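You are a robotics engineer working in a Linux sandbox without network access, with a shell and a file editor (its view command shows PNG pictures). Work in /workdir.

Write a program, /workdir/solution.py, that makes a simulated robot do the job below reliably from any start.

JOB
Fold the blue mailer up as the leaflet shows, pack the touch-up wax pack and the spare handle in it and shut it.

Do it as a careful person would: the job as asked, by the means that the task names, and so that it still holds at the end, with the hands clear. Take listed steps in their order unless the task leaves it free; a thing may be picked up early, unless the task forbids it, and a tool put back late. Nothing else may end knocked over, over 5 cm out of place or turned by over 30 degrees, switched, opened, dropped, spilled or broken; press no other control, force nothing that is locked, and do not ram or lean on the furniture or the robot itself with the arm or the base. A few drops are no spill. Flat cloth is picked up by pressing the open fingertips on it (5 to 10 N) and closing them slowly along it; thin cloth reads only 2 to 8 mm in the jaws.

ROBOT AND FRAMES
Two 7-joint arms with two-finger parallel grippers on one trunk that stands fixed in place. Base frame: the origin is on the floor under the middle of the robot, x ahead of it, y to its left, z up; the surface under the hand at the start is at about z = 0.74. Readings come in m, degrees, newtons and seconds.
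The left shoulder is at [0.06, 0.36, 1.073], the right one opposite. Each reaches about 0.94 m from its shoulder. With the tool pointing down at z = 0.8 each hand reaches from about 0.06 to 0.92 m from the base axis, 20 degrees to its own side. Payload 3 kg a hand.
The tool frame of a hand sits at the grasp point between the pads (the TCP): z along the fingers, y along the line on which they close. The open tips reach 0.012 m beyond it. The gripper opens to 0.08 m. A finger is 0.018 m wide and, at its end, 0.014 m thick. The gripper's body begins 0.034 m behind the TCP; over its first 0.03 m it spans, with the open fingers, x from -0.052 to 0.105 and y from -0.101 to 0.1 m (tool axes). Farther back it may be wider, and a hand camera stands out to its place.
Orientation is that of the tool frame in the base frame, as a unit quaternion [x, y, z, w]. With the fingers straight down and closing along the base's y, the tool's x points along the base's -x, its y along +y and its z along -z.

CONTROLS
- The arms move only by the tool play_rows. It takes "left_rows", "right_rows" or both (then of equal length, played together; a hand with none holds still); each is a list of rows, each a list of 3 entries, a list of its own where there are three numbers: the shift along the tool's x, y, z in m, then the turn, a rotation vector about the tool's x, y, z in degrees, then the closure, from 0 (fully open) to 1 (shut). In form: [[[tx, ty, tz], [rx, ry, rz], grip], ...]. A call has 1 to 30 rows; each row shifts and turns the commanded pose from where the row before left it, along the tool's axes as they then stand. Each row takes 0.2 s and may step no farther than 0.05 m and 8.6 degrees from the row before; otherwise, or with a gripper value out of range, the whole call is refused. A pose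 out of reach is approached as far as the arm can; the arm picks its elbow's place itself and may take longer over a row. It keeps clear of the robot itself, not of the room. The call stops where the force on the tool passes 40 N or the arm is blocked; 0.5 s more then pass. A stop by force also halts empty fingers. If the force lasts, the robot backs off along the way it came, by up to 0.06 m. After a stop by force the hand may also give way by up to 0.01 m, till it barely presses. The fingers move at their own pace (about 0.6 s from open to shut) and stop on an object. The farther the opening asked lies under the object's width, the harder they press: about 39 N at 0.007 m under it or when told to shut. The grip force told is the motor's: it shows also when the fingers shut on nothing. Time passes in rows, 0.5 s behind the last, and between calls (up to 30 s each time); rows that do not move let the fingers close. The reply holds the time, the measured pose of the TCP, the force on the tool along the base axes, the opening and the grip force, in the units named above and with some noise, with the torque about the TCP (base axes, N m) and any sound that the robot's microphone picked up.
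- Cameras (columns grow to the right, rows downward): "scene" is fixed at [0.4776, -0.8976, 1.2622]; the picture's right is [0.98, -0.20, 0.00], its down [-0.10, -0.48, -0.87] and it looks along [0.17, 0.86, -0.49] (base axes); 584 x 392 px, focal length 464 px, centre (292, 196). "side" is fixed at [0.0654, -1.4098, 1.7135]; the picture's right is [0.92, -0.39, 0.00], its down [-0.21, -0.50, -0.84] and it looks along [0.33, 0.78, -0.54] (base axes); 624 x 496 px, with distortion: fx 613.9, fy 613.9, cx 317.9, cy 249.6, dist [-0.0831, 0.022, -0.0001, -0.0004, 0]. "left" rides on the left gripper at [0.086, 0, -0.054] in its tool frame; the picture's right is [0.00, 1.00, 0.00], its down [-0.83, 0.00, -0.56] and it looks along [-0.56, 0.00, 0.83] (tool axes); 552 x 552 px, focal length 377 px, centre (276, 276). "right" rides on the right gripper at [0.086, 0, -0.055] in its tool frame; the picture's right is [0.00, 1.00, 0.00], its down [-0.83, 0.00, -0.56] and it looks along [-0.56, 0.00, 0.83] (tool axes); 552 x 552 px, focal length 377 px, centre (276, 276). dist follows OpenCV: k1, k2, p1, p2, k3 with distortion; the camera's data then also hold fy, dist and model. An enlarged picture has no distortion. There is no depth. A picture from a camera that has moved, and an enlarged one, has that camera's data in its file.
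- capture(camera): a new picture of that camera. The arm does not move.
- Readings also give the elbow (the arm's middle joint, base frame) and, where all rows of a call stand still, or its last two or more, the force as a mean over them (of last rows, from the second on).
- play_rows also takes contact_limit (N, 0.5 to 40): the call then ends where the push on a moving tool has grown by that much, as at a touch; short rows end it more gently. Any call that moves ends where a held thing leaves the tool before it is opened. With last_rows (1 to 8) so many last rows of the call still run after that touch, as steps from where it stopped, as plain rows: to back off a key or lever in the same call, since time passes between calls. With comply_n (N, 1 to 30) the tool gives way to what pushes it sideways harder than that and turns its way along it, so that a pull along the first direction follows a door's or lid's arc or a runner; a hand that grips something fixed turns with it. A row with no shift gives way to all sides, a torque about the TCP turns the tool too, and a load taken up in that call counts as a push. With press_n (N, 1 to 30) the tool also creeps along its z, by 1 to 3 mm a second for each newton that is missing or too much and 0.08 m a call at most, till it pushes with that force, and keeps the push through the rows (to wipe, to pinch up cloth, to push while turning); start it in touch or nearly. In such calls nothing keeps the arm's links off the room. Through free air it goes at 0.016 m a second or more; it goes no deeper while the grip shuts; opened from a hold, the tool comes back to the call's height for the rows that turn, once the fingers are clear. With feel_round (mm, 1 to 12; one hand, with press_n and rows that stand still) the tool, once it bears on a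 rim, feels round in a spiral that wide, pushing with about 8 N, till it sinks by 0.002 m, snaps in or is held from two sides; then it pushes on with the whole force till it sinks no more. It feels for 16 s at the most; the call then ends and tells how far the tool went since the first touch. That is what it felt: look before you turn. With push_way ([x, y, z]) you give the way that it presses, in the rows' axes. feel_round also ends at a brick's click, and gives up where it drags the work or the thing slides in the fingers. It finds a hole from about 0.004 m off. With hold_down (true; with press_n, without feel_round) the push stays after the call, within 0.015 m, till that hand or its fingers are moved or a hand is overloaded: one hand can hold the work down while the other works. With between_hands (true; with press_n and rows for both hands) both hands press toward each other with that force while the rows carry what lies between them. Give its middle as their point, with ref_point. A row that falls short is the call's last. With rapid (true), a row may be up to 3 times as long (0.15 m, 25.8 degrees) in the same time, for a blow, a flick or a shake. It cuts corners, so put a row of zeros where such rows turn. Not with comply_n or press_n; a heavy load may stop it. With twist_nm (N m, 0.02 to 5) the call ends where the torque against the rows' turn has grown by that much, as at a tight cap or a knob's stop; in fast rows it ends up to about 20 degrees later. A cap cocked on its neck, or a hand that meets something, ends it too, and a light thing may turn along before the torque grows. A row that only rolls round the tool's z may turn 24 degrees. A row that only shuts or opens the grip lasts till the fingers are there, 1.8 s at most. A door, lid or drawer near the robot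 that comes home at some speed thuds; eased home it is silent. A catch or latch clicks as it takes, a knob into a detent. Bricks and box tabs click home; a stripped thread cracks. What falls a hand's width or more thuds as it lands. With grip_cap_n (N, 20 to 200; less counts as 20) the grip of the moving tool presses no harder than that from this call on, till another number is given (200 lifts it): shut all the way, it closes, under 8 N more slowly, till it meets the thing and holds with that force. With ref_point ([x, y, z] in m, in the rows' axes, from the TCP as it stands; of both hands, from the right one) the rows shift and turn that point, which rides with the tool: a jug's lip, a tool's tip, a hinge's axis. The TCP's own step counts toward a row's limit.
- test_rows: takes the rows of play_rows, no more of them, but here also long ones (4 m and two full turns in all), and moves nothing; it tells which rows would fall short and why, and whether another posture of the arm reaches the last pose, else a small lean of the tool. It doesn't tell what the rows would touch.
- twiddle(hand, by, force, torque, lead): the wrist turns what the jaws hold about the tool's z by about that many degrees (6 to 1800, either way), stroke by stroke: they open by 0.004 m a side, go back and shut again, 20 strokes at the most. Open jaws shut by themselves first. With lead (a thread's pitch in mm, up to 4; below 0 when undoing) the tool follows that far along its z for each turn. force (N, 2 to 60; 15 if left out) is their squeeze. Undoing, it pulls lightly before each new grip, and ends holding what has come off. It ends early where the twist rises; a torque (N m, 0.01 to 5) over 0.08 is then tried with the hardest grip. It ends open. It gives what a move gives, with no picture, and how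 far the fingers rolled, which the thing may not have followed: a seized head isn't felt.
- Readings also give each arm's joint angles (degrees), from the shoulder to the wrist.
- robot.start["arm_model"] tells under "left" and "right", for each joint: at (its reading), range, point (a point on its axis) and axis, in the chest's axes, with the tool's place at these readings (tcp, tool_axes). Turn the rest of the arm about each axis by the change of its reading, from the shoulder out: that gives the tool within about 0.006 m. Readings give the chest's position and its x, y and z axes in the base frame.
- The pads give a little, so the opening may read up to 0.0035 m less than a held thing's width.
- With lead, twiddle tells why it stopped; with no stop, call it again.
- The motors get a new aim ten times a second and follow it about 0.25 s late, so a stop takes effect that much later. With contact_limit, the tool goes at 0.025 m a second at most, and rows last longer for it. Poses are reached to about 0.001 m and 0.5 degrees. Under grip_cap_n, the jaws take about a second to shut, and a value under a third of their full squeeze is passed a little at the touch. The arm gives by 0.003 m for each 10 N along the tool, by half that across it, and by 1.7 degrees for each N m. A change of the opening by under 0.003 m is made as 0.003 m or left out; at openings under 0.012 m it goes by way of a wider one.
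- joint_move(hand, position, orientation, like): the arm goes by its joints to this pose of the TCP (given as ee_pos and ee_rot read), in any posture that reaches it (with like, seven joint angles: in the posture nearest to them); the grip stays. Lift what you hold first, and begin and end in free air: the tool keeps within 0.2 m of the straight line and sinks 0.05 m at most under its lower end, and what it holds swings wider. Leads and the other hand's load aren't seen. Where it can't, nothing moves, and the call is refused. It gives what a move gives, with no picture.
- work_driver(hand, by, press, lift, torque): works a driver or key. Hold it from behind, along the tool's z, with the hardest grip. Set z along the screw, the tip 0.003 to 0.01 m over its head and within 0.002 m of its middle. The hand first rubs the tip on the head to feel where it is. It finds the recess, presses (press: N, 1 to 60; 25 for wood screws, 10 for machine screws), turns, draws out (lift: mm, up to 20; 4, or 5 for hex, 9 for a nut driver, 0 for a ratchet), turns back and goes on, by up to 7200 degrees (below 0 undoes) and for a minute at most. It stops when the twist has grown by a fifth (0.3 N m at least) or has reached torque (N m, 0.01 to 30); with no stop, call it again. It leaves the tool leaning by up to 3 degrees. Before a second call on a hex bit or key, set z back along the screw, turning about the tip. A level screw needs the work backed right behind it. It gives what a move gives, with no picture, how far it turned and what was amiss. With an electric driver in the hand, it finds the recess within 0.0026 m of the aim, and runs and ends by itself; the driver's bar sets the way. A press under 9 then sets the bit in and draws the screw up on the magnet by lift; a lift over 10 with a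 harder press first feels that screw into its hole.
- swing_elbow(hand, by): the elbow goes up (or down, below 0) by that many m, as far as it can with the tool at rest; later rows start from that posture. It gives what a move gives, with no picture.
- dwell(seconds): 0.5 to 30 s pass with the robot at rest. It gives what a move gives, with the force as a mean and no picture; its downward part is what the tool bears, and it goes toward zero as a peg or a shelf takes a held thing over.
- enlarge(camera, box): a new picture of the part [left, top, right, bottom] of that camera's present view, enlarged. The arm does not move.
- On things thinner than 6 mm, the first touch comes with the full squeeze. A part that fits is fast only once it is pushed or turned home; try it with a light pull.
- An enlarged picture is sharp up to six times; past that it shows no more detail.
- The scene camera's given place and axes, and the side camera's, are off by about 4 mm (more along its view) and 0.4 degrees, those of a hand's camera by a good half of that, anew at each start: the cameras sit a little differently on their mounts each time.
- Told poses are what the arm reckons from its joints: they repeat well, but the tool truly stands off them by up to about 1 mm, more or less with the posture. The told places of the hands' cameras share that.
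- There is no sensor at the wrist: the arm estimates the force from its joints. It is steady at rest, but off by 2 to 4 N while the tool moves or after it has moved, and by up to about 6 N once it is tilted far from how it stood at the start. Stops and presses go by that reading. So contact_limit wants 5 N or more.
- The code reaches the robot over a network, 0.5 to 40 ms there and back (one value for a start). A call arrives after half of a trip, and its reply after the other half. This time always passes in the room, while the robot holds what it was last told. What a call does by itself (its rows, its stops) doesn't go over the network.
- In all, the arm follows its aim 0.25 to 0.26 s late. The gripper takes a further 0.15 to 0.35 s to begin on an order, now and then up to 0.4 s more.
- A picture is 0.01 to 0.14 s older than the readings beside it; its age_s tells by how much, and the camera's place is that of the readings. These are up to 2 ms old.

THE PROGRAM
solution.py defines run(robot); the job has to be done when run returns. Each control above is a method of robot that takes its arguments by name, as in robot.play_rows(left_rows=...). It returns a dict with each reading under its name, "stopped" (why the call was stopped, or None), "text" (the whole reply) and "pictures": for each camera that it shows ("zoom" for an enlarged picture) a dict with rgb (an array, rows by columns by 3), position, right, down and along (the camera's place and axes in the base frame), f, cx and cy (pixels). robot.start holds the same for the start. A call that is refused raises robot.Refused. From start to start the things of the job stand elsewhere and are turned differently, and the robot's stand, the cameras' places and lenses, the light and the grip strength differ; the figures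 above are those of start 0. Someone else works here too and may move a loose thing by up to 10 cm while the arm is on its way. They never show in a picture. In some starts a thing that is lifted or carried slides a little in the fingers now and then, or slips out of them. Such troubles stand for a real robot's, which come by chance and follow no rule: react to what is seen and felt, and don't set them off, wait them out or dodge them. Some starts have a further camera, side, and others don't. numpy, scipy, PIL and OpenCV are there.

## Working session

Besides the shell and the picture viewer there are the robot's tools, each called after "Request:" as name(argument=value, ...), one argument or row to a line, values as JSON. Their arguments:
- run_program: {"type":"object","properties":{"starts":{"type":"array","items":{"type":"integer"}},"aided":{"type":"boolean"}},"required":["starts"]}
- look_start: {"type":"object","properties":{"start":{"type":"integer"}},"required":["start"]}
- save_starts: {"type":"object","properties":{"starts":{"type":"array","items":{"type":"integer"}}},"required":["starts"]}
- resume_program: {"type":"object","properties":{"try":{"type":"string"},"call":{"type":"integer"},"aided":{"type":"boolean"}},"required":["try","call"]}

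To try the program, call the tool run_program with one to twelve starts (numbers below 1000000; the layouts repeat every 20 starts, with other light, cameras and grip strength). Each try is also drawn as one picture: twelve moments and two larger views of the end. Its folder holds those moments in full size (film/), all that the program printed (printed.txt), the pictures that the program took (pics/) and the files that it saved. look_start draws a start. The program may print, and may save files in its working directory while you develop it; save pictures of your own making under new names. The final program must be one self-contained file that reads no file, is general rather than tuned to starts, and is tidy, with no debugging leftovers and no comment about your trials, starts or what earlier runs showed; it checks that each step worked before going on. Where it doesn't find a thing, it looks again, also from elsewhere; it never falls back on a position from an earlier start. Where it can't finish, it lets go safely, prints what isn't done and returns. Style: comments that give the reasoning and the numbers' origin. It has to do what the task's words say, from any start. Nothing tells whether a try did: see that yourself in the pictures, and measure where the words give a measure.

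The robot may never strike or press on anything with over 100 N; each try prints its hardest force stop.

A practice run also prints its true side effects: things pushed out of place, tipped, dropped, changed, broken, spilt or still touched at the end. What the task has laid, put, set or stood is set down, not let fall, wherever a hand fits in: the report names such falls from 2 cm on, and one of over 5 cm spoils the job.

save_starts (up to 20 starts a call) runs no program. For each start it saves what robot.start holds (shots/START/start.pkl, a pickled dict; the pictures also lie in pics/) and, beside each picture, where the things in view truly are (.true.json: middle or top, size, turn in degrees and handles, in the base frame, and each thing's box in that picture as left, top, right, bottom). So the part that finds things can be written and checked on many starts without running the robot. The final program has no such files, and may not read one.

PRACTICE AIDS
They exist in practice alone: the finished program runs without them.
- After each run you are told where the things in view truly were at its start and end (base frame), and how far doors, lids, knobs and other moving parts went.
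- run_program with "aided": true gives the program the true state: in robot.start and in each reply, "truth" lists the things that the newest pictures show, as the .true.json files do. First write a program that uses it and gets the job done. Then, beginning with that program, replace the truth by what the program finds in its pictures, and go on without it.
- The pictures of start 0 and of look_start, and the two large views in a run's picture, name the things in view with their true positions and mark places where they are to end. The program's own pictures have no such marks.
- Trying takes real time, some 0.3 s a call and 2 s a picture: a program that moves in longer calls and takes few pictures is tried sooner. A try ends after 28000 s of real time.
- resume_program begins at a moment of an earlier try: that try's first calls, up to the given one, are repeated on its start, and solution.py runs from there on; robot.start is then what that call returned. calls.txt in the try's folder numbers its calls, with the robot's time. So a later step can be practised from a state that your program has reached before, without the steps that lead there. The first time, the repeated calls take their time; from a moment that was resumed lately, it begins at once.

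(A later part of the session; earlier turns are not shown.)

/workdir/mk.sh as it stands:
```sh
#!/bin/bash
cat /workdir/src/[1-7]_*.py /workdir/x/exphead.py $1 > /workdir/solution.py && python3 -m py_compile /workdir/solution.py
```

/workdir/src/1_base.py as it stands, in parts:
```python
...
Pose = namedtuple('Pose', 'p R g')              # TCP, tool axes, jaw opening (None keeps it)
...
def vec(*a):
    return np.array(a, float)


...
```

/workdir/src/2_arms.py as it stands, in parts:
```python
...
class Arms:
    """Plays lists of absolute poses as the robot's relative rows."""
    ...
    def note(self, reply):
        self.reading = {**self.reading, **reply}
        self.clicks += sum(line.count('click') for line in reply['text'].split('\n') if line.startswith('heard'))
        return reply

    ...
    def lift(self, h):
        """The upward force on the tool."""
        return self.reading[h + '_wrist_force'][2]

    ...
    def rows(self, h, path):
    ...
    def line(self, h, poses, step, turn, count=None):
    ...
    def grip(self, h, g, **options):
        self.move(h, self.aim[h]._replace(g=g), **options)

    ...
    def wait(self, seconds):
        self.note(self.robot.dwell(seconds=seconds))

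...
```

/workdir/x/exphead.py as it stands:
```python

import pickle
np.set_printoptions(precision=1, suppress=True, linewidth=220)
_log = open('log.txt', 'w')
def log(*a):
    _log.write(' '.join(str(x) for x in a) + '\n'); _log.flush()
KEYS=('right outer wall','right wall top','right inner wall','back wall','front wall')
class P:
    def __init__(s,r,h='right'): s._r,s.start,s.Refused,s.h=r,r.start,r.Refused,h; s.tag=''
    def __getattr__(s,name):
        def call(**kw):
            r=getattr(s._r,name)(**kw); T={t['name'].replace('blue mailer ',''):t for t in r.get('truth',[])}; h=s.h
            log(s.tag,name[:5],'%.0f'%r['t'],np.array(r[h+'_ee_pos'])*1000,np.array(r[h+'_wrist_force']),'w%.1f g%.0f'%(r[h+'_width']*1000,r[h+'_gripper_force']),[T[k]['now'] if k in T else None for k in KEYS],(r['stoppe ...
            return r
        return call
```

Request:
resume_program(
  try="054_start8",
  call=358,
  aided=true,
)

```text
start 8: the program ran to its end; ended at 611 s after 17 calls; force stops 0; side effects: spares box front is still touched; picture: runs/055_start8/film.png
truly, at the start (base frame, m): blue mailer middle [0.679, 0.167, 0.741], turned 136.0 degrees; touch-up wax pack middle [0.68, -0.315, 0.749], turned 66.0 degrees; blue mailer inside top [0.676, 0.164, 0.743], turned 136.0 degrees; spare handle middle [0.838, 0.312, 0.749], turned -75.0 degrees; blue mailer tuck flap middle [0.508, -0.01, 0.741], turned to -0.0 degrees (shut 90.0, open 0.0); blue mailer left lid wing middle [0.637, -0.026, 0.741], turned to 0.0 degrees (shut 90.0, open 0.0); blue mailer lid middle [0.563, 0.047, 0.741], turned to -0.0 degrees (shut 90.0, open 0.0); blue mailer left back ear middle [0.703, 0.028, 0.741], turned to 0.0 degrees (shut 90.0,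 open 0.0); blue mailer back wall middle [0.62, 0.106, 0.741], turned to -0.0 degrees (shut 90.0, open 0.0); blue mailer right lid wing middle [0.488, 0.119, 0.741], turned to -0.0 degrees (shut 90.0, open 0.0); blue mailer right back ear middle [0.54, 0.187, 0.741], turned to 0.0 degrees (shut 90.0, open 0.0); blue mailer left outer wall middle [0.768, 0.081, 0.741], turned to -0.0 degrees (shut 90.0, open 0.0); blue mailer left wall top middle [0.793, 0.057, 0.741], turned to 0.0 degrees (shut 90.0, open 0.0); blue mailer left inner wall middle [0.816, 0.034, 0.741], turned to 0.0 degrees (shut 90.0, open 0.0)
truly, at the end (base frame, m): blue mailer middle [0.64, 0.0, 0.742], turned -90.0 degrees; touch-up wax pack middle [0.719, -0.421, 0.749], turned 0.0 degrees; blue mailer inside top [0.644, 0.0, 0.743], turned -90.0 degrees; spare handle middle [0.789, 0.407, 0.749], turned -6.0 degrees; blue mailer right wall top middle [0.641, -0.09, 0.804], turned to 69.6 degrees (shut 90.0, open 0.0); blue mailer left front ear middle [0.609, 0.091, 0.772], turned to 86.4 degrees (shut 90.0, open 0.0); blue mailer right inner wall middle [0.641, -0.086, 0.775], turned to 108.7 degrees (shut 90.0, open 0.0); blue mailer right outer wall middle [0.641, -0.093, 0.772], turned to 89.8 degrees (shut 90.0, open 0.0); blue mailer right front ear middle [0.609, -0.09, 0.772], turned to 89.5 degrees (shut 90.0, open 0.0); blue mailer front wall middle [0.585, 0.0, 0.772], turned to 87.8 degrees (shut 90.0, open 0.0); blue mailer right back ear middle [0.673, -0.09, 0.772], turned to 89.5 degrees (shut 90.0, open 0.0); blue mailer right lid wing middle [0.699, -0.104, 0.855], turned to 1.4 degrees (shut 90.0, open 0.0); blue mailer left back ear middle [0.673, 0.093, 0.772], turned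 to 83.2 degrees (shut 90.0, open 0.0); blue mailer left outer wall middle [0.64, 0.124, 0.742], turned to 0.1 degrees (shut 90.0, open 0.0); blue mailer lid middle [0.7, 0.0, 0.855], turned to 4.2 degrees (shut 90.0, open 0.0); blue mailer back wall middle [0.697, 0.0, 0.772], turned to 85.5 degrees (shut 90.0, open 0.0)
truly, parts that move: blue mailer tuck flap turns from 90 (shut) to 0 (open) degrees: -0 at the start, -0 to -0 on the way, -0 at the end; blue mailer left lid wing turns from 90 (shut) to 0 (open) degrees: 0 at the start, 0 to 0 on the way, 0 at the end; blue mailer lid turns from 90 (shut) to 0 (open) degrees: -0 at the start, -0 to 4.7 on the way, 4.2 at the end; blue mailer left back ear turns from 90 (shut) to 0 (open) degrees: 0 at the start, 0 to 83.2 on the way, 83.2 at the end; blue mailer back wall turns from 90 (shut) to 0 (open) degrees: -0 at the start, -0 to 91.8 on the way, 85.5 at the end; blue mailer right lid wing turns from 90 (shut) to 0 (open) degrees: -0 at the start, -0.5 to 4 on the way, 1.4 at the end; blue mailer right back ear turns from 90 (shut) to 0 (open) degrees: 0 at the start, 0 to 90.9 on the way, 89.5 at the end; blue mailer left outer wall turns from 90 (shut) to 0 (open) degrees: -0 at the start, -0 to 0.1 on the way, 0.1 at the end
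```

```bash
cd /workdir && ./L - 30
```

```text
/workdir/runs/055_start8
 dwell 592 [636.  -82.3 816.5] [-9.1 -5.5 27.7] w0.0 g26 [90.4, 68.8, 109.7, 85.5, 87.6]  
 play_ 593 [636.  -82.3 816.4] [-9.7 -6.  29. ] w0.0 g26 [90.4, 68.8, 109.7, 85.5, 87.5]  
 play_ 594 [636.1 -82.3 816.4] [-10.7  -6.4  31.6] w0.0 g26 [90.4, 68.8, 109.7, 85.5, 87.5]  
 play_ 594 [636.6 -81.3 814.7] [-8.7 -4.4 31.6] w0.0 g26 [90.3, 68.9, 109.6, 85.5, 87.5]  
 dwell 598 [636.7 -81.2 814.7] [-8.  -4.1 30.6] w0.0 g26 [90.4, 68.8, 109.6, 85.5, 87.5]  
wiggle play_ 599 [636.8 -81.9 814.7] [-6.9 -1.  29. ] w0.0 g27 [89.8, 69.6, 108.9, 85.5, 87.5]  
wiggle play_ 600 [636.9 -82.  814.7] [-7.6  2.2 30.2] w0.0 g27 [89.8, 69.6, 108.8, 85.5, 87.5]  
wiggle play_ 600 [637.  -82.3 814.7] [-4.1  5.9 29.4] w0.0 g26 [89.8, 69.7, 108.8, 85.5, 87.5]  
wiggle play_ 601 [637.1 -82.1 814.6] [-7.  -0.3 30.7] w0.0 g27 [89.8, 69.7, 108.8, 85.5, 87.5]  
wiggle play_ 602 [637.2 -81.8 814.7] [-5.9 -4.7 29.2] w0.0 g27 [90.1, 69.3, 109.1, 85.5, 87.4]  
wiggle play_ 603 [637.1 -81.5 814.6] [-7.4 -9.8 30.2] w0.0 g26 [90.4, 68.8, 109.6, 85.5, 87.4]  
wiggle play_ 604 [638.2 -79.9 814.4] [ -7.1 -12.3  31.7] w0.0 g27 [90.5, 68.8, 109.6, 85.5, 87.3]  
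wiggle play_ 605 [638.3 -80.  814.5] [-5.6 -8.3 29.4] w0.0 g26 [90.4, 68.8, 109.6, 85.5, 87.3]  
wiggle play_ 606 [638.  -80.7 814.7] [-3.  -3.1 27.2] w0.0 g26 [89.8, 69.7, 108.8, 85.5, 87.3]  
wiggle dwell 607 [638.1 -80.7 814.7] [-2.8 -3.3 27.4] w0.0 g27 [89.8, 69.7, 108.8, 85.5, 87.3]  
wiggle play_ 611 [636.2 -83.3 824.9] [-0.7 -0.3 -1.5] w0.0 g27 [89.8, 69.6, 108.7, 85.5, 87.8]  
```

```bash
cd /workdir
cat > x/e1.py <<'EOF'
def run(robot):
    R=P(robot); a=Arms(R); h='right'
    def d(x=0,y=0,z=0,**k):
        p,Rr,g=a.aim[h]; R.play_rows(right_rows=a.rows(h,a.line(h,[Pose(p+vec(x,y,z),Rr,g)],1.5,8)),**k)
    a.wait(1)
    a.grip(h,9.9)
    a.wait(1)
    for i in range(14):
        d(z=-1.5); a.wait(.5)
        if a.lift(h)>26: break
    a.wait(2)
    d(z=12)
    a.grip(h,30)
    d(z=40)
EOF
./mk.sh x/e1.py
```

```text
(no output)
```

Request:
resume_program(
  try="054_start8",
  call=332,
  aided=true,
)

```text
start 8: the program ran to its end; ended at 606 s after 31 calls; force stops 0; side effects: spares box front is still touched; spares box right side is still touched; picture: runs/056_start8/film.png
truly, at the start (base frame, m): blue mailer middle [0.679, 0.167, 0.741], turned 136.0 degrees; touch-up wax pack middle [0.68, -0.315, 0.749], turned 66.0 degrees; blue mailer inside top [0.676, 0.164, 0.743], turned 136.0 degrees; spare handle middle [0.838, 0.312, 0.749], turned -75.0 degrees; blue mailer tuck flap middle [0.508, -0.01, 0.741], turned to -0.0 degrees (shut 90.0, open 0.0); blue mailer left lid wing middle [0.637, -0.026, 0.741], turned to 0.0 degrees (shut 90.0, open 0.0); blue mailer lid middle [0.563, 0.047, 0.741], turned to -0.0 degrees (shut 90.0, open 0.0); blue mailer left back ear middle [0.703, 0.028, 0.741], turned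 to 0.0 degrees (shut 90.0, open 0.0); blue mailer back wall middle [0.62, 0.106, 0.741], turned to -0.0 degrees (shut 90.0, open 0.0); blue mailer right lid wing middle [0.488, 0.119, 0.741], turned to -0.0 degrees (shut 90.0, open 0.0); blue mailer right back ear middle [0.54, 0.187, 0.741], turned to 0.0 degrees (shut 90.0, open 0.0); blue mailer left outer wall middle [0.768, 0.081, 0.741], turned to -0.0 degrees (shut 90.0, open 0.0); blue mailer left wall top middle [0.793, 0.057, 0.741], turned to 0.0 degrees (shut 90.0, open 0.0); blue mailer left inner wall middle [0.816, 0.034, 0.741], turned to 0.0 degrees (shut 90.0, open 0.0)
truly, at the end (base frame, m): blue mailer middle [0.641, 0.0, 0.742], turned -90.0 degrees; touch-up wax pack middle [0.719, -0.421, 0.749], turned 0.0 degrees; blue mailer inside top [0.645, 0.0, 0.743], turned -90.0 degrees; spare handle middle [0.789, 0.407, 0.749], turned -6.0 degrees; blue mailer right wall top middle [0.641, -0.099, 0.804], turned to 56.1 degrees (shut 90.0, open 0.0); blue mailer right inner wall middle [0.641, -0.069, 0.795], turned to 64.8 degrees (shut 90.0, open 0.0); blue mailer right outer wall middle [0.641, -0.097, 0.772], turned to 81.8 degrees (shut 90.0, open 0.0); blue mailer left front ear middle [0.609, 0.091, 0.772], turned to 86.4 degrees (shut 90.0, open 0.0); blue mailer right front ear middle [0.61, -0.09, 0.772], turned to 88.6 degrees (shut 90.0, open 0.0); blue mailer right back ear middle [0.674, -0.09, 0.773], turned to 88.2 degrees (shut 90.0, open 0.0); blue mailer front wall middle [0.585, 0.0, 0.772], turned to 87.8 degrees (shut 90.0, open 0.0); blue mailer right lid wing middle [0.7, -0.104, 0.855], turned to 1.4 degrees (shut 90.0, open 0.0); blue mailer left back ear middle [0.673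, 0.093, 0.772], turned to 83.2 degrees (shut 90.0, open 0.0); blue mailer left outer wall middle [0.64, 0.124, 0.742], turned to 0.1 degrees (shut 90.0, open 0.0); blue mailer back wall middle [0.697, 0.0, 0.772], turned to 85.2 degrees (shut 90.0, open 0.0); blue mailer lid middle [0.7, 0.0, 0.855], turned to 4.2 degrees (shut 90.0, open 0.0)
truly, parts that move: blue mailer tuck flap turns from 90 (shut) to 0 (open) degrees: -0 at the start, -0 to -0 on the way, -0 at the end; blue mailer left lid wing turns from 90 (shut) to 0 (open) degrees: 0 at the start, 0 to 0 on the way, 0 at the end; blue mailer lid turns from 90 (shut) to 0 (open) degrees: -0 at the start, -0 to 4.7 on the way, 4.2 at the end; blue mailer left back ear turns from 90 (shut) to 0 (open) degrees: 0 at the start, 0 to 83.2 on the way, 83.2 at the end; blue mailer back wall turns from 90 (shut) to 0 (open) degrees: -0 at the start, -0 to 91.8 on the way, 85.2 at the end; blue mailer right lid wing turns from 90 (shut) to 0 (open) degrees: -0 at the start, -0.5 to 4 on the way, 1.4 at the end; blue mailer right back ear turns from 90 (shut) to 0 (open) degrees: 0 at the start, 0 to 90.1 on the way, 88.2 at the end; blue mailer left outer wall turns from 90 (shut) to 0 (open) degrees: -0 at the start, -0 to 0.1 on the way, 0.1 at the end
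```

```bash
cd /workdir && ./L - 40 | grep -v dwell
```

```text
/workdir/runs/056_start8
 play_ 572 [636.  -88.1 776.6] [-0.4 -3.8  1.3] w10.4 g5 [90.4, 68.7, 109.3, 85.6, 87.8]  
 play_ 574 [636.1 -87.9 776.5] [-0.4 -4.7  3.3] w10.4 g6 [90.4, 68.7, 109.4, 85.6, 87.8]  
 play_ 576 [636.2 -87.8 776.4] [-2.1 -5.8  7. ] w10.4 g5 [90.4, 68.7, 109.4, 85.6, 87.8]  
 play_ 578 [636.3 -87.8 775.8] [-0.8 -4.2  7.5] w10.4 g5 [90.4, 68.7, 109.4, 85.6, 87.8]  
 play_ 579 [636.5 -87.8 774.5] [-1.5 -5.   8.4] w10.6 g5 [90.4, 68.7, 109.5, 85.6, 87.8]  
 play_ 581 [636.5 -87.8 772.7] [-1.4 -5.1  8.7] w10.6 g6 [90.4, 68.7, 109.6, 85.6, 87.8]  
 play_ 583 [636.5 -87.8 772.2] [-1.6 -5.4  9.8] w10.4 g5 [90.4, 68.7, 109.6, 85.6, 87.8]  
 play_ 584 [636.6 -87.8 772.2] [-3.5 -6.4 14. ] w10.4 g5 [90.4, 68.7, 109.6, 85.6, 87.8]  
 play_ 586 [636.7 -87.8 772.2] [-4.9 -7.1 16.5] w10.4 g5 [90.2, 69.0, 109.3, 85.6, 87.8]  
 play_ 588 [636.9 -87.8 771.8] [-6.3 -7.7 20.7] w10.4 g6 [90.3, 69.0, 109.4, 85.6, 87.7]  
 play_ 590 [637.2 -87.6 771.8] [-7.4 -8.2 22.6] w10.4 g6 [90.3, 69.0, 109.4, 85.6, 87.6]  
 play_ 591 [637.5 -87.5 771.7] [-5.3 -7.6 25.1] w10.4 g4 [90.2, 69.0, 109.3, 85.6, 87.5]  
 play_ 593 [637.6 -87.4 771.7] [-6.3 -8.  27.4] w10.4 g5 [90.2, 69.1, 109.3, 85.6, 87.5]  
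 play_ 599 [637.  -87.9 772.1] [ 1.6 -4.5  5.1] w10.4 g5 [90.1, 69.2, 109.1, 85.6, 87.7]  
 play_ 600 [635.7 -86.4 771.6] [ 1.  -0.3  3.5] w30.4 g0 [88.5, 73.1, 89.1, 85.4, 87.7]  
 play_ 606 [635.7 -87.4 811.2] [-0.4 -1.3 -1.1] w30.6 g1 [81.8, 56.1, 64.8, 85.2, 87.8]  
```

```bash
cd /workdir && cat > x/e1.py <<'EOF'
def run(robot):
    R=P(robot); a=Arms(R); h='right'
    def d(x=0,y=0,z=0,**k):
        p,Rr,g=a.aim[h]; R.play_rows(right_rows=a.rows(h,a.line(h,[Pose(p+vec(x,y,z),Rr,g)],1.5,8)),**k)
    def down(f):
        for i in range(14):
            d(z=-1.5)
            if a.lift(h)>f: break
    old=R.__getattr__
    def pr(**k): return a.note(old('play_rows')(**k))
    R.play_rows=pr
    a.wait(1)
    down(15)
    for g in (9.3,8.6,7.5):
        R.tag='g%.1f'%g
        a.grip(h,g); a.wait(1.5)
    R.tag='down'
    down(30)
    a.wait(2)
    R.tag='shut'
    a.grip(h,0); a.wait(2)
    R.tag='up'
    d(z=12)
    a.grip(h,30)
    d(z=40)
EOF
./mk.sh x/e1.py
```

```text
(no output)
```

Request:
resume_program(
  try="054_start8",
  call=332,
  aided=true,
)

```text
start 8: the program ran to its end; ended at 604 s after 26 calls; force stops 0; side effects: spares box front is still touched; picture: runs/057_start8/film.png
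truly, at the start (base frame, m): blue mailer middle [0.679, 0.167, 0.741], turned 136.0 degrees; touch-up wax pack middle [0.68, -0.315, 0.749], turned 66.0 degrees; blue mailer inside top [0.676, 0.164, 0.743], turned 136.0 degrees; spare handle middle [0.838, 0.312, 0.749], turned -75.0 degrees; blue mailer tuck flap middle [0.508, -0.01, 0.741], turned to -0.0 degrees (shut 90.0, open 0.0); blue mailer left lid wing middle [0.637, -0.026, 0.741], turned to 0.0 degrees (shut 90.0, open 0.0); blue mailer lid middle [0.563, 0.047, 0.741], turned to -0.0 degrees (shut 90.0, open 0.0); blue mailer left back ear middle [0.703, 0.028, 0.741], turned to 0.0 degrees (shut 90.0, open 0.0); blue mailer back wall middle [0.62, 0.106, 0.741], turned to -0.0 degrees (shut 90.0, open 0.0); blue mailer right lid wing middle [0.488, 0.119, 0.741], turned to -0.0 degrees (shut 90.0, open 0.0); blue mailer right back ear middle [0.54, 0.187, 0.741], turned to 0.0 degrees (shut 90.0, open 0.0); blue mailer left outer wall middle [0.768, 0.081, 0.741], turned to -0.0 degrees (shut 90.0, open 0.0); blue mailer left wall top middle [0.793, 0.057, 0.741], turned to 0.0 degrees (shut 90.0, open 0.0); blue mailer left inner wall middle [0.816, 0.034, 0.741], turned to 0.0 degrees (shut 90.0, open 0.0)
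truly, at the end (base frame, m): blue mailer middle [0.64, 0.0, 0.742], turned -90.0 degrees; touch-up wax pack middle [0.719, -0.421, 0.749], turned 0.0 degrees; blue mailer inside top [0.644, 0.0, 0.743], turned -90.0 degrees; spare handle middle [0.789, 0.407, 0.749], turned -6.0 degrees; blue mailer right wall top middle [0.64, -0.09, 0.803], turned to 80.5 degrees (shut 90.0, open 0.0); blue mailer right inner wall middle [0.64, -0.087, 0.774], turned to 98.8 degrees (shut 90.0, open 0.0); blue mailer right outer wall middle [0.64, -0.094, 0.772], turned to 89.6 degrees (shut 90.0, open 0.0); blue mailer left front ear middle [0.609, 0.091, 0.771], turned to 86.4 degrees (shut 90.0, open 0.0); blue mailer right front ear middle [0.609, -0.09, 0.771], turned to 89.5 degrees (shut 90.0, open 0.0); blue mailer right back ear middle [0.671, -0.09, 0.771], turned to 89.5 degrees (shut 90.0, open 0.0); blue mailer front wall middle [0.585, 0.0, 0.772], turned to 88.2 degrees (shut 90.0, open 0.0); blue mailer right lid wing middle [0.693, -0.105, 0.855], turned to 1.4 degrees (shut 90.0, open 0.0); blue mailer left back ear middle [0.671, 0.093, 0.771], turned to 83.2 degrees (shut 90.0, open 0.0); blue mailer left outer wall middle [0.64, 0.124, 0.742], turned to 0.1 degrees (shut 90.0, open 0.0); blue mailer back wall middle [0.695, 0.0, 0.772], turned to 88.0 degrees (shut 90.0, open 0.0); blue mailer lid middle [0.694, 0.0, 0.855], turned to 4.3 degrees (shut 90.0, open 0.0)
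truly, parts that move: blue mailer tuck flap turns from 90 (shut) to 0 (open) degrees: -0 at the start, -0 to -0 on the way, -0 at the end; blue mailer left lid wing turns from 90 (shut) to 0 (open) degrees: 0 at the start, 0 to 0 on the way, 0 at the end; blue mailer lid turns from 90 (shut) to 0 (open) degrees: -0 at the start, -0 to 4.3 on the way, 4.3 at the end; blue mailer left back ear turns from 90 (shut) to 0 (open) degrees: 0 at the start, 0 to 83.2 on the way, 83.2 at the end; blue mailer back wall turns from 90 (shut) to 0 (open) degrees: -0 at the start, -0 to 88 on the way, 88 at the end; blue mailer right lid wing turns from 90 (shut) to 0 (open) degrees: -0 at the start, -0 to 1.5 on the way, 1.4 at the end; blue mailer right back ear turns from 90 (shut) to 0 (open) degrees: 0 at the start, 0 to 90 on the way, 89.5 at the end; blue mailer left outer wall turns from 90 (shut) to 0 (open) degrees: -0 at the start, -0 to 0.1 on the way, 0.1 at the end
```

```bash
cd /workdir && ./L - 50
```

```text
/workdir/runs/057_start8
 dwell 571 [636.1 -87.2 776.6] [-0.6 -3.6  2. ] w13.5 g1 [89.8, 69.7, 107.5, 85.6, 87.9]  
 play_ 572 [635.9 -87.4 775.9] [-1.1 -2.5  1.9] w13.3 g1 [89.7, 69.7, 107.5, 85.6, 87.9]  
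 play_ 572 [635.9 -87.6 773.8] [-0.5 -1.7  1.7] w13.3 g1 [89.7, 69.8, 107.4, 85.6, 87.8]  
 play_ 573 [635.7 -87.4 772.7] [-0.1 -2.8  2. ] w13.5 g1 [89.7, 69.8, 107.3, 85.6, 87.9]  
 play_ 574 [635.7 -87.5 772.3] [ 0.1 -2.2  4.2] w13.3 g1 [89.7, 70.0, 107.1, 85.6, 87.9]  
 play_ 574 [635.8 -87.4 772.2] [-1.2 -2.7  7.5] w13.5 g1 [89.8, 69.9, 107.1, 85.6, 87.9]  
 play_ 575 [636.2 -87.2 772.2] [-3.5 -4.6  9.8] w13.7 g2 [89.8, 70.0, 107.0, 85.6, 87.8]  
 play_ 576 [636.2 -87.  772. ] [-5.8 -5.1 13.8] w13.9 g2 [89.9, 70.0, 107.0, 85.6, 87.7]  
 play_ 576 [636.3 -86.8 772. ] [-4.3 -6.1 15.9] w14.0 g3 [90.1, 69.9, 107.0, 85.6, 87.7]  
g9.3 play_ 578 [636.8 -88.  771.9] [-4.  -6.6 13.7] w11.5 g13 [89.7, 69.8, 107.2, 85.6, 87.6]  
g9.3 dwell 580 [637.  -87.9 771.9] [-3.6 -6.7 14.6] w11.5 g13 [89.7, 69.7, 107.3, 85.6, 87.6]  
g8.6 play_ 580 [637.  -87.9 771.9] [-3.5 -6.5 13.7] w11.5 g12 [89.7, 69.7, 107.3, 85.6, 87.6]  
g8.6 dwell 582 [637.2 -87.8 771.9] [-3.4 -6.6 14.8] w11.3 g12 [89.8, 69.7, 107.5, 85.5, 87.6]  
g7.5 play_ 584 [637.3 -88.  771.9] [-3.3 -4.8 14.9] w10.6 g15 [89.8, 69.5, 108.5, 85.5, 87.6]  
g7.5 dwell 586 [637.5 -88.  771.9] [-3.  -4.6 13.9] w10.4 g15 [90.0, 69.4, 108.8, 85.5, 87.6]  
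down play_ 586 [637.5 -87.9 771.9] [-2.9 -6.  18.9] w10.4 g14 [90.0, 69.3, 108.9, 85.5, 87.5]  
down play_ 587 [637.6 -87.8 771.9] [-3.6 -6.5 21.4] w10.4 g14 [90.1, 69.3, 109.0, 85.5, 87.5]  
down play_ 588 [637.7 -87.7 771.9] [-4.8 -7.1 25.4] w10.4 g15 [90.1, 69.2, 109.2, 85.5, 87.5]  
down play_ 588 [637.8 -87.6 771.9] [-6.1 -7.5 26.9] w10.4 g15 [90.2, 69.1, 109.2, 85.5, 87.4]  
down play_ 589 [637.9 -87.5 771.9] [-5.7 -7.  31.4] w10.4 g14 [90.2, 69.1, 109.3, 85.5, 87.4]  
down dwell 592 [638.  -87.4 772.1] [-4.  -6.2 30.5] w10.3 g14 [90.1, 69.2, 109.2, 85.5, 87.3]  
shut play_ 593 [638.2 -87.5 771.9] [-5.5 -7.6 30.5] w9.4 g31 [90.4, 72.8, 107.4, 85.5, 87.2]  
shut dwell 595 [638.6 -87.4 771.3] [-4.4 -6.6 29.3] w9.4 g31 [90.4, 75.8, 104.5, 85.5, 87.3]  
up play_ 597 [636.9 -88.3 771.2] [ 1.4 -4.1  4.8] w9.4 g32 [90.3, 76.8, 103.5, 85.5, 87.5]  
up play_ 598 [635.5 -86.4 770.9] [ 2.  -0.2  3.4] w30.2 g0 [90.1, 80.5, 98.8, 87.9, 87.9]  ['heard: click, click']
up play_ 604 [635.8 -87.4 809.5] [ 0.1  0.1 -1.1] w30.2 g0 [89.6, 80.5, 98.8, 88.0, 88.2]  
```

```bash
cd /workdir
grep -n "locked\|'inner'" src/*.py; cat ed.py; cat src/4_vision.py
```

```text
src/3_model.py:33:                ('inner', ('top', s), [(161.1, -50.5), (219.3, -48), (219.3, 48), (161.1, 50.5)])):
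src/3_model.py:101:    def locked(self, name):
src/3_model.py:103:        return name[0] in ('outer', 'top', 'inner', 'front ear', 'back ear') and ('inner', name[1]) in self.angles
src/7_job.py:52:            spread = {name: 4 for name, angle in mailer.angles.items() if angle and not mailer.locked(name)}
src/7_job.py:565:        if ('inner', -s) not in self.mailer.angles:
src/7_job.py:585:        self.mailer = self.mailer.bent({('outer', s): 89.5, ('top', s): 81, ('inner', s): 98, 'back': 88,
def sub(f,a,b,n=1):
    f='/workdir/src/'+[x for x in __import__('os').listdir('/workdir/src') if x.startswith(str(f)+'_')][0] if isinstance(f,int) else f
    s=open(f).read(); assert s.count(a)>=1,('missing',f,a); assert n==0 or s.count(a)==n,('count',f,a,s.count(a)); open(f,'w').write(s.replace(a,b))
def between(f,a,b,new):
    f='/workdir/src/'+[x for x in __import__('os').listdir('/workdir/src') if x.startswith(str(f)+'_')][0]
    s=open(f).read(); assert s.count(a)==1,('count',a,s.count(a)); i=s.index(a); j=s.index(b,i+len(a)) if b else len(s); open(f,'w').write(s[:i]+new+s[j:])
# ---------------------------------------------------------------------------------------------------- pictures

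def block(x, y, z):
    return np.array([(a, b, c) for a in x for b in y for c in z], float)


def arm_blocks(reading, h):
    """Convex lumps (base frame) that cover an arm from the fingertips to the elbow, a few mm larger than it."""
    p, R = 1000 * vec(*reading[h + '_ee_pos']), Rotation.from_quat(reading[h + '_ee_rot']).as_matrix()
    g = 500 * reading[h + '_width']
    finger = np.vstack([block((-12, 12), (g - 2, g + 17), (15,)), block((-12, 12), (g - 2, g + 29), (-18, -36))])
    lumps = [finger, finger * (1, -1, 1), block((-32, 32), (-106, 106), (-31, -108)),
             block((-56, -28), (-21, 21), (-40, -86)), block((-65, 65), (-92, 65), (-105, -290)),
             np.vstack([block((72, 112), (-17, 17), (-44, -86)), block((25,), (-9, 9), (-82, -102))])]
    ends = vec(0, 0, -240) @ R.T + p, 1000 * vec(*reading[h + '_elbow'])
    return [lump @ R.T + p for lump in lumps] + [np.vstack([block(*[(-75, 75)] * 3) + end for end in ends])]


class View:
    """A picture of a hand's camera. error is how far the camera sits off its told place: mm and mrad in its own axes."""

    def __init__(self, h, reading, error):
        picture = reading['pictures'][h]
        self.hand, self.f = h, picture['f']
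        self.centre = vec(picture['cx'], picture['cy']) - 0.5       # in array indices
        self.told = 1000 * vec(*picture['position']), np.array([picture[k] for k in ('right', 'down', 'along')])
        self.set_error(error)
        self.rgb = cv2.GaussianBlur(picture['rgb'].astype(np.float32), (0, 0), 0.8)
        red, blue = self.rgb[..., 0], self.rgb[..., 2]
        self.contrast = blue - red
        # Under any of the casts the card reads 0.2 or more, and wood, floor and robot 0.05 or less.
        ratio = self.contrast / (blue + red + 12)
        self.blue = (ratio > 0.125).astype(np.float32)
        # A cut edge between two blue faces is only 2 or 3 pixels wide, and blur leaves no more of it than a dip.
        self.dipless = self.blue * (ratio > 0.72 * cv2.morphologyEx(ratio, cv2.MORPH_CLOSE, np.ones((7, 7), np.uint8)))
        self.open = np.zeros(red.shape, np.uint8)                   # 1 where the robot doesn't hide the scene
        self.open[4:-4, 4:-4] = 1
        for lump in arm_blocks(reading, h)[:2] + arm_blocks(reading, OTHER[h]):
            lump = (lump - self.eye) @ self.axes.T
            if lump[:, 2].max() > 20:
                pixels = self.f * lump[:, :2] / np.maximum(lump[:, 2:], 20) + self.centre
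                cv2.fillConvexPoly(self.open, cv2.convexHull(pixels.astype(np.int32)), 0)

    def set_error(self, error):
        eye, axes = self.told
        self.eye, self.axes = eye + error[:3] @ axes, Rotation.from_rotvec(error[3:] / 1000).as_matrix() @ axes

    def project(self, points):
        d = (points - self.eye) @ self.axes.T
        return self.f * d[..., :2] / np.maximum(d[..., 2:], 1) + self.centre

    def ray(self, pixels):
        d = (pixels - self.centre) / self.f
        return d @ self.axes[:2] + self.axes[2]

    def on_level(self, pixels, z):
        d = self.ray(pixels)
        return self.eye + d * (z - self.eye[2]) / np.minimum(d[..., 2:], -1e-3)

    def shows(self, pixels):
        return sample(self.open, pixels, cv2.INTER_NEAREST) > 0


def sample(image, pixels, how=cv2.INTER_LINEAR):
    """The image's values at a list or a table of pixels; 0 outside it."""
    if pixels.size == 0:
        return np.zeros(pixels.shape[:-1] + image.shape[2:], image.dtype)
    table = pixels.reshape(len(pixels), -1, 2).astype(np.float32)
    return cv2.remap(image, table, None, how).reshape(pixels.shape[:-1] + image.shape[2:])


# ---------------------------------------------------------------------------------------------------- fitting the mailer

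Edges = namedtuple('Edges', 'panel flat pixel normal outline')


def visible_edges(mailer, view):
    """The outline points at which this view should show blue ending: against the background (outline is true),
    or against the brown cut edge of the card itself. normal is the picture's direction away from the blue."""
    places = folded(mailer.angles)
    eye = (view.eye - mailer.frame.c) @ mailer.frame.R
    seen_from = np.array([(eye - places[name][1]) @ places[name][0] for name in NAMES])[BLANK.panel]
    face = np.sign(seen_from[:, 2:]) * vec(0, 0, 1.5)
    flat, along = BLANK.point + face, np.cross(vec(0, 0, 1), BLANK.outward)
    here, ahead, inside, behind = np.split(mailer.points(
        np.tile(BLANK.panel, 4), np.vstack([flat, flat + along, flat - 2 * BLANK.outward, flat - 2 * face])), 4)
    pixel = view.project(here)
    normal = (view.project(ahead) - pixel) @ np.array([[0, 1], [-1, 0]])
    normal /= np.linalg.norm(normal, axis=1, keepdims=True) + 1e-9
    normal *= np.sign(((pixel - view.project(inside)) * normal).sum(1, keepdims=True))
    brown = BLANK.cut & (((view.project(behind) - pixel) * normal).sum(1) > 2)
    hidden = BLANK.covered(places, eye, (inside - mailer.frame.c) @ mailer.frame.R, True)
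    outline = ~BLANK.covered(places, eye, eye + view.ray(pixel + 4 * normal) @ mailer.frame.R, False)
    use = ~hidden & (outline | brown) & view.shows(pixel)
    return Edges(BLANK.panel[use], flat[use], pixel[use], normal[use], outline[use])


def edge_offsets(view, edges, span):
    """How many pixels along its normal each point lies from the nearest end of blue; nan if none is within span."""
    ticks = np.arange(-span - 3, span + 4)
    pixels = edges.pixel[:, None] + ticks[:, None] * edges.normal[:, None]
    blue = np.where(edges.outline[:, None], sample(view.blue, pixels), sample(view.dipless, pixels)) > 0.5
    contrast = sample(view.contrast, pixels)
    ends = blue[:, 2:-3] & ~blue[:, 3:-2] & view.shows(pixels)[:, 5:]
    k = np.where(ends, abs(ticks[2:-3] + 0.5), np.inf).argmin(1)
    # To a fraction of a pixel: blur mixes the two colours linearly, so the blue shares across the edge add up to its place.
    across = np.take_along_axis(contrast, k[:, None] + np.arange(6), 1)
    low = across[:, 3:].min(1, keepdims=True)
    share = np.clip((across[:, 1:5] - low) / np.maximum(across[:, :1] - low, 1), 0, 1)
    return np.where(ends.any(1), ticks[k] + 0.5 + np.minimum.accumulate(share, 1).sum(1), np.nan)


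def matches(mailer, views, tolerance=2.0):
    """For all visible edge points: whether they are outline, how well (0 to 1) the pictures bear them out, and their
    weight. Points that crowd together in a picture, as on a panel seen edge-on, share one vote."""
    parts = []
    for view in views:
        edges = visible_edges(mailer, view)
        offsets = np.nan_to_num(edge_offsets(view, edges, int(2.5 * tolerance)), nan=99)
        crowd = np.exp(-0.5 * (cdist(edges.pixel, edges.pixel) / 2.5) ** 2).sum(1)
        parts.append((edges.outline, np.exp(-0.5 * (offsets / tolerance) ** 2), 1 / crowd))
    return [np.concatenate(column) for column in zip(*parts)]


def agreement(mailer, views):
    """The share of the model's outline that the pictures show."""
    outline, match, weight = matches(mailer, views)
    return (match * weight)[outline].sum() / max(weight[outline].sum(), 25)


def refine(mailer, views, spread, errors=None, spans=(20, 12, 8, 5, 4, 3, 3)):
    """Robust Gauss-Newton on the edge points for the frame and for the creases in spread (name: how far it may be off).
    With errors (hand: camera error) the cameras are calibrated along; the mounts are good to some 2.3 mm and 4 mrad."""
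    creases, hands = list(spread), list(errors or ())
    first = np.concatenate([mailer.frame.c[:2], [mailer.frame.yaw], [mailer.angles.get(n, 0) for n in creases]]
                           + [np.zeros(6) for _ in hands])
    sigma = np.concatenate([[40, 40, 15], [spread[n] for n in creases]] + [[2.3, 2.3, 4.5, 4, 4, 4] for _ in hands])
    x, cameras = first.copy(), 3 + len(creases)

    def apply(x):
        for view in views if hands else ():
            view.set_error(x[cameras + 6 * hands.index(view.hand):][:6])
        return Mailer(Frame(*x[:3]), {**mailer.angles, **dict(zip(creases, x[3:]))})

    for span in spans:
        edges = [visible_edges(apply(x), view) for view in views]
        offsets = np.concatenate([edge_offsets(view, e, span) for view, e in zip(views, edges)])

        def moved(x):
            model = apply(x)
            return np.concatenate([((view.project(model.points(e.panel, e.flat)) - e.pixel) * e.normal).sum(1)
                                   for view, e in zip(views, edges)])

        J = np.array([moved(x + 0.1 * unit) / 0.1 for unit in np.eye(len(x))]).T
        # Neighbouring points err together, so each counts as if it were good to 2 pixels only.
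        weight = np.nan_to_num(0.25 / (1 + (3 * offsets / span) ** 2) ** 2)
        x += np.linalg.solve(J.T @ (weight[:, None] * J) + np.diag(sigma ** -2.0),
                             J.T @ (weight * np.nan_to_num(offsets)) + (first - x) / sigma ** 2)
    for i, h in enumerate(hands):
        errors[h] = x[cameras + 6 * i:][:6]
    return apply(x)


def best_angle(mailer, views, name, angles, expected):
    """Try one crease at each of the angles: an edge point that is borne out counts for it, one that is not against it.
    Where the pictures say little, as of a hidden panel, the expected angle wins."""
    def score(angle):
        _, match, weight = matches(mailer.bent({name: angle}), views, 2.5)
        return (match - 0.35) @ weight - abs(angle - expected) / 45

    return mailer.bent({name: max(angles, key=score)})


def best_place(mailer, views, shifts, turns):
    """Coarse search over shifts in x and y and over turns: blue must lie just inside the outline and not just outside."""
    grid = np.array([(x, y, 0) for x in shifts for y in shifts])
    scores = np.zeros((len(turns), len(grid)))
    margin = max(4, 0.7 * (shifts[1] - shifts[0]))
    for view in views:
        image = cv2.GaussianBlur((2 * view.blue - 1) * view.open, (0, 0), 2)
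        for i, turn in enumerate(turns):
            model = Mailer(Frame(*mailer.frame.c[:2], mailer.frame.yaw + turn), mailer.angles)
            edges = Edges(*(column[::2] for column in visible_edges(model, view)))
            edges = Edges(*(column[edges.outline] for column in edges))
            points = model.points(edges.panel, edges.flat)
            out = edges.normal @ view.axes[:2] * margin
            for sign in (1, -1):
                scores[i] += sign * sample(image, view.project(grid[:, None] + points - sign * out)).sum(1)
    i, k = np.unravel_index(scores.argmax(), scores.shape)
    return Mailer(Frame(*(mailer.frame.c + grid[k])[:2], mailer.frame.yaw + turns[i]), mailer.angles)
```

```bash
cd /workdir && cat src/5_table.py
```

```text
# ---------------------------------------------------------------------------------------------------- table and items

CELL = 3.0                                                          # side of a cell of the maps of the table
MAP = np.stack(np.meshgrid(np.arange(330, 1050, CELL), np.arange(-750, 750, CELL), indexing='ij'), -1)


def cells(points):
    """(column, row) in the maps of points on the table."""
    return (np.asarray(points)[..., 1::-1] - MAP[0, 0, ::-1]) / CELL


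def top_view(views, images, z):
    """The mean of one image for each view, laid on the level z over the table; nan where no view shows the cell."""
    points = np.dstack([MAP, np.full(MAP.shape[:2], TABLE + z)])
    shown = [view.shows(view.project(points)) for view in views]
    total = sum(sample(image, view.project(points)) * s for view, image, s in zip(views, images, shown))
    return np.where(sum(shown) > 0, total / np.maximum(sum(shown), 1), np.nan).astype(np.float32)


def warm(view):
    """1 on wood and the handle. They are a good deal redder than blue, unlike paper and card; the floor can be so too
    under a warm cast, but it is only a third as bright."""
    red, blue = view.rgb[..., 0], view.rgb[..., 2]
    reddish = red - blue > 0.135 * (red + blue + 12)
    return (reddish & (red > 0.5 * np.percentile(red * reddish, 95))).astype(np.float32)


def tints(view):
    """How much redder (log of red over green) and how much greyer (blue over red) each pixel is than the wood near it.
    Ratios are the same in light and shadow, and the comparison takes out the camera's cast."""
    log = np.log(view.rgb + 8)
    ratios = np.dstack([log[..., 0] - log[..., 1], log[..., 2] - log[..., 0]])
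    wood = (warm(view) * view.open)[..., None] + 1e-6
    for _ in range(2):
        near = cv2.blur(ratios * wood, (91, 91)) / cv2.blur(wood, (91, 91))[..., None]
        wood = wood * (abs(ratios - near) < (0.08, 0.15)).all(2, keepdims=True) + 1e-6
    return np.moveaxis(ratios - near, 2, 0)


def find_blank(views):
    """The flat blank: the largest blue patch on the table gives a first place, the search over all turns the rest."""
    blue = (top_view(views, [view.blue for view in views], 3) > 0.5).astype(np.uint8)
    count, _, stats, middles = cv2.connectedComponentsWithStats(blue)
    if count < 2:
        raise Trouble('no blue card is in view')
    column, row = middles[1 + stats[1:, cv2.CC_STAT_AREA].argmax()]
    guess = Mailer(Frame(*MAP[int(row), int(column)], 0), {})
    return refine(best_place(guess, views, steps(-105, 105, 15), steps(0, 354, 6)), views, {})


def find_table(views):
    """x of the table's near edge, which runs across the robot's front, and the map of the bare or card-covered top."""
    wood = top_view(views, [warm(view) for view in views], 0)
    # Across the edge the floor turns into wood in every column at once; the legs and the card spoil only some columns.
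    band = wood[:, abs(MAP[0, :, 1]) < 450]
    rise = np.nan_to_num(band[4:] - band[:-4]).mean(1)
    rows = np.flatnonzero(MAP[2:-2, 0, 0] < 700)
    k = rows[rise[rows].argmax()]
    if rise[k] < 0.25:
        raise Trouble("the table's edge is not in view")
    near = slice(max(k - 4, 0), k + 5)
    edge = np.average(MAP[2:-2, 0, 0][near], weights=np.maximum(rise[near], 0) ** 2)
    card = top_view(views, [view.blue for view in views], 3)
    return edge, (wood + card > 0.6) & (MAP[..., 0] > edge)


def strap(line, thickness):
    """A bent strip as four-cornered pieces."""
    line = np.array(line, float)
    along = np.diff(line, axis=0)
    side = along[:, ::-1] * (-1, 1) / np.linalg.norm(along, axis=1, keepdims=True) * thickness / 2
    return [np.array([a - s, b - s, b + s, a + s]) for a, b, s in zip(line, line[1:], side)]


# Both items are 18 high, with x along their length. grip is the y at which the jaws close on `width`, and `opening` what
# they open to before; a fit counts from `overlap` on, which for a thin thing is less. The handle lies on its side:
# a 4.5 mm strap, its feet toward +y and its bow toward -y.
Item = namedtuple('Item', 'name pieces grip width opening overlap')
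WAX = Item('wax pack', strap([(-45, 0), (45, 0)], 36), 0, 36, 54, 0.8)
HANDLE = Item('handle', strap(mirrored([(62.5, 14.3), (41.5, 14.3), (34, 1), (25, -6.7), (13, -12.2), (4, -14.2)]), 4.5),
              -14.2, 4.5, 26, 0.68)


def item_image(item, view, mailer):
    """From -1 to 1: how much each pixel has the item's colour. The wax pack is white and navy, the handle copper."""
    red, grey = tints(view)
    image = np.clip((red - 0.075) / 0.05 if item is HANDLE else (grey - 0.15) / 0.08, -1, 1).astype(np.float32)
    card = np.zeros(image.shape, np.uint8)
    for i, name in enumerate(NAMES):
        outline = np.pad(PANELS[name].outline, ((0, 0), (0, 1)))
        cv2.fillPoly(card, [view.project(mailer.points([i] * len(outline), outline)).astype(np.int32)], 1)
    # The card is greyer than wood as well, and so is the blur along its edge.
    image[cv2.dilate(card * (view.blue > 0), np.ones((7, 7), np.uint8)) > 0] = -0.3
    return image * view.open


def silhouette(item, frame, view, corner, shape, levels):
    """What this view would show of the item between the levels, in a window of the picture that starts at corner."""
    image = np.zeros((2 * shape[0], 2 * shape[1]), np.uint8)
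    for piece in item.pieces:
        solid = np.vstack([np.pad(piece, ((0, 0), (0, 1)), constant_values=z) for z in levels])
        pixels = (view.project(frame.out(solid)) - corner) * 2 + 0.5
        cv2.fillConvexPoly(image, cv2.convexHull(np.round(pixels * 8).astype(np.int32)), 255, shift=3)
    return cv2.resize(image, shape[::-1], interpolation=cv2.INTER_AREA) / 255


def fit_item(item, guess, views, images, floor=0):
    """Shift and turn the item till it covers its colour. Returns its frame and the overlap (0 to 1) of the two.
    Only its top has to show that colour: in the shade its sides take on the wood's."""
    windows = []
    for view, image in zip(views, images):
        pixels = view.project(guess.out(block((-85, 85), (-45, 45), (floor, floor + 18))))
        (left, top), (right, bottom) = np.clip([pixels.min(0), pixels.max(0)], 0, image.shape[::-1]).astype(int)
        if view.shows(view.project(guess.out([(0, 0, 9)])))[0]:
            windows.append((view, vec(left, top), image[top:bottom, left:right]))
    if not windows:
        return guess, 0

    def drawn(x):
        return [(*(silhouette(item, Frame(*x), view, corner, part.shape, levels)
                   for levels in ((floor, floor + 18), (floor + 18,))), part) for view, corner, part in windows]

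    def misfit(x):
        return -sum((np.where(part > 0, whole, 0.9 * top + 0.1 * whole) * part).sum() for whole, top, part in drawn(x))

    x = vec(*guess.c[:2], guess.yaw)
    x = minimize(misfit, x, method='Nelder-Mead',
                 options={'initial_simplex': x + np.vstack([np.zeros(3), 4 * np.eye(3)]), 'xatol': 0.2, 'fatol': 5}).x
    both = either = 0
    for whole, top, part in drawn(x):
        around = cv2.dilate(whole, np.ones((13, 13), np.uint8)) > 0.5
        both += ((whole > 0.5) & (part > 0)).sum()
        either += (((top > 0.5) & (part < 0)) | (around & (part > 0))).sum()
    return Frame(*x), both / max(either, 1)


def find_item(item, views, mailer, area):
    """The item's frame, or None: slide its footprint over the part `area` of the map, then fit it in the pictures."""
    images = [item_image(item, view, mailer) for view in views]
    colour = np.nan_to_num(top_view(views, images, 11), nan=-0.5)
    found = []
    for yaw in range(0, 360 if item is HANDLE else 180, 10):
        foot = np.zeros((61, 61), np.uint8)
        for piece in item.pieces:
            cv2.fillConvexPoly(foot, np.round((piece @ rz(yaw)[1::-1, :2].T / CELL + 30) * 8).astype(np.int32), 1, shift=3)
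        ring = cv2.dilate(foot, np.ones((11, 11), np.uint8)) - cv2.dilate(foot, np.ones((5, 5), np.uint8))
        score = np.where(area, cv2.filter2D(colour, -1, foot / foot.sum() - ring / ring.sum()), -9)
        found.append((score.max(), yaw, MAP.reshape(-1, 2)[score.argmax()]))
    _, yaw, place = max(found, key=lambda f: f[0])
    frame, overlap = fit_item(item, Frame(*place, yaw), views, images)
    return frame if overlap > item.overlap else None
```

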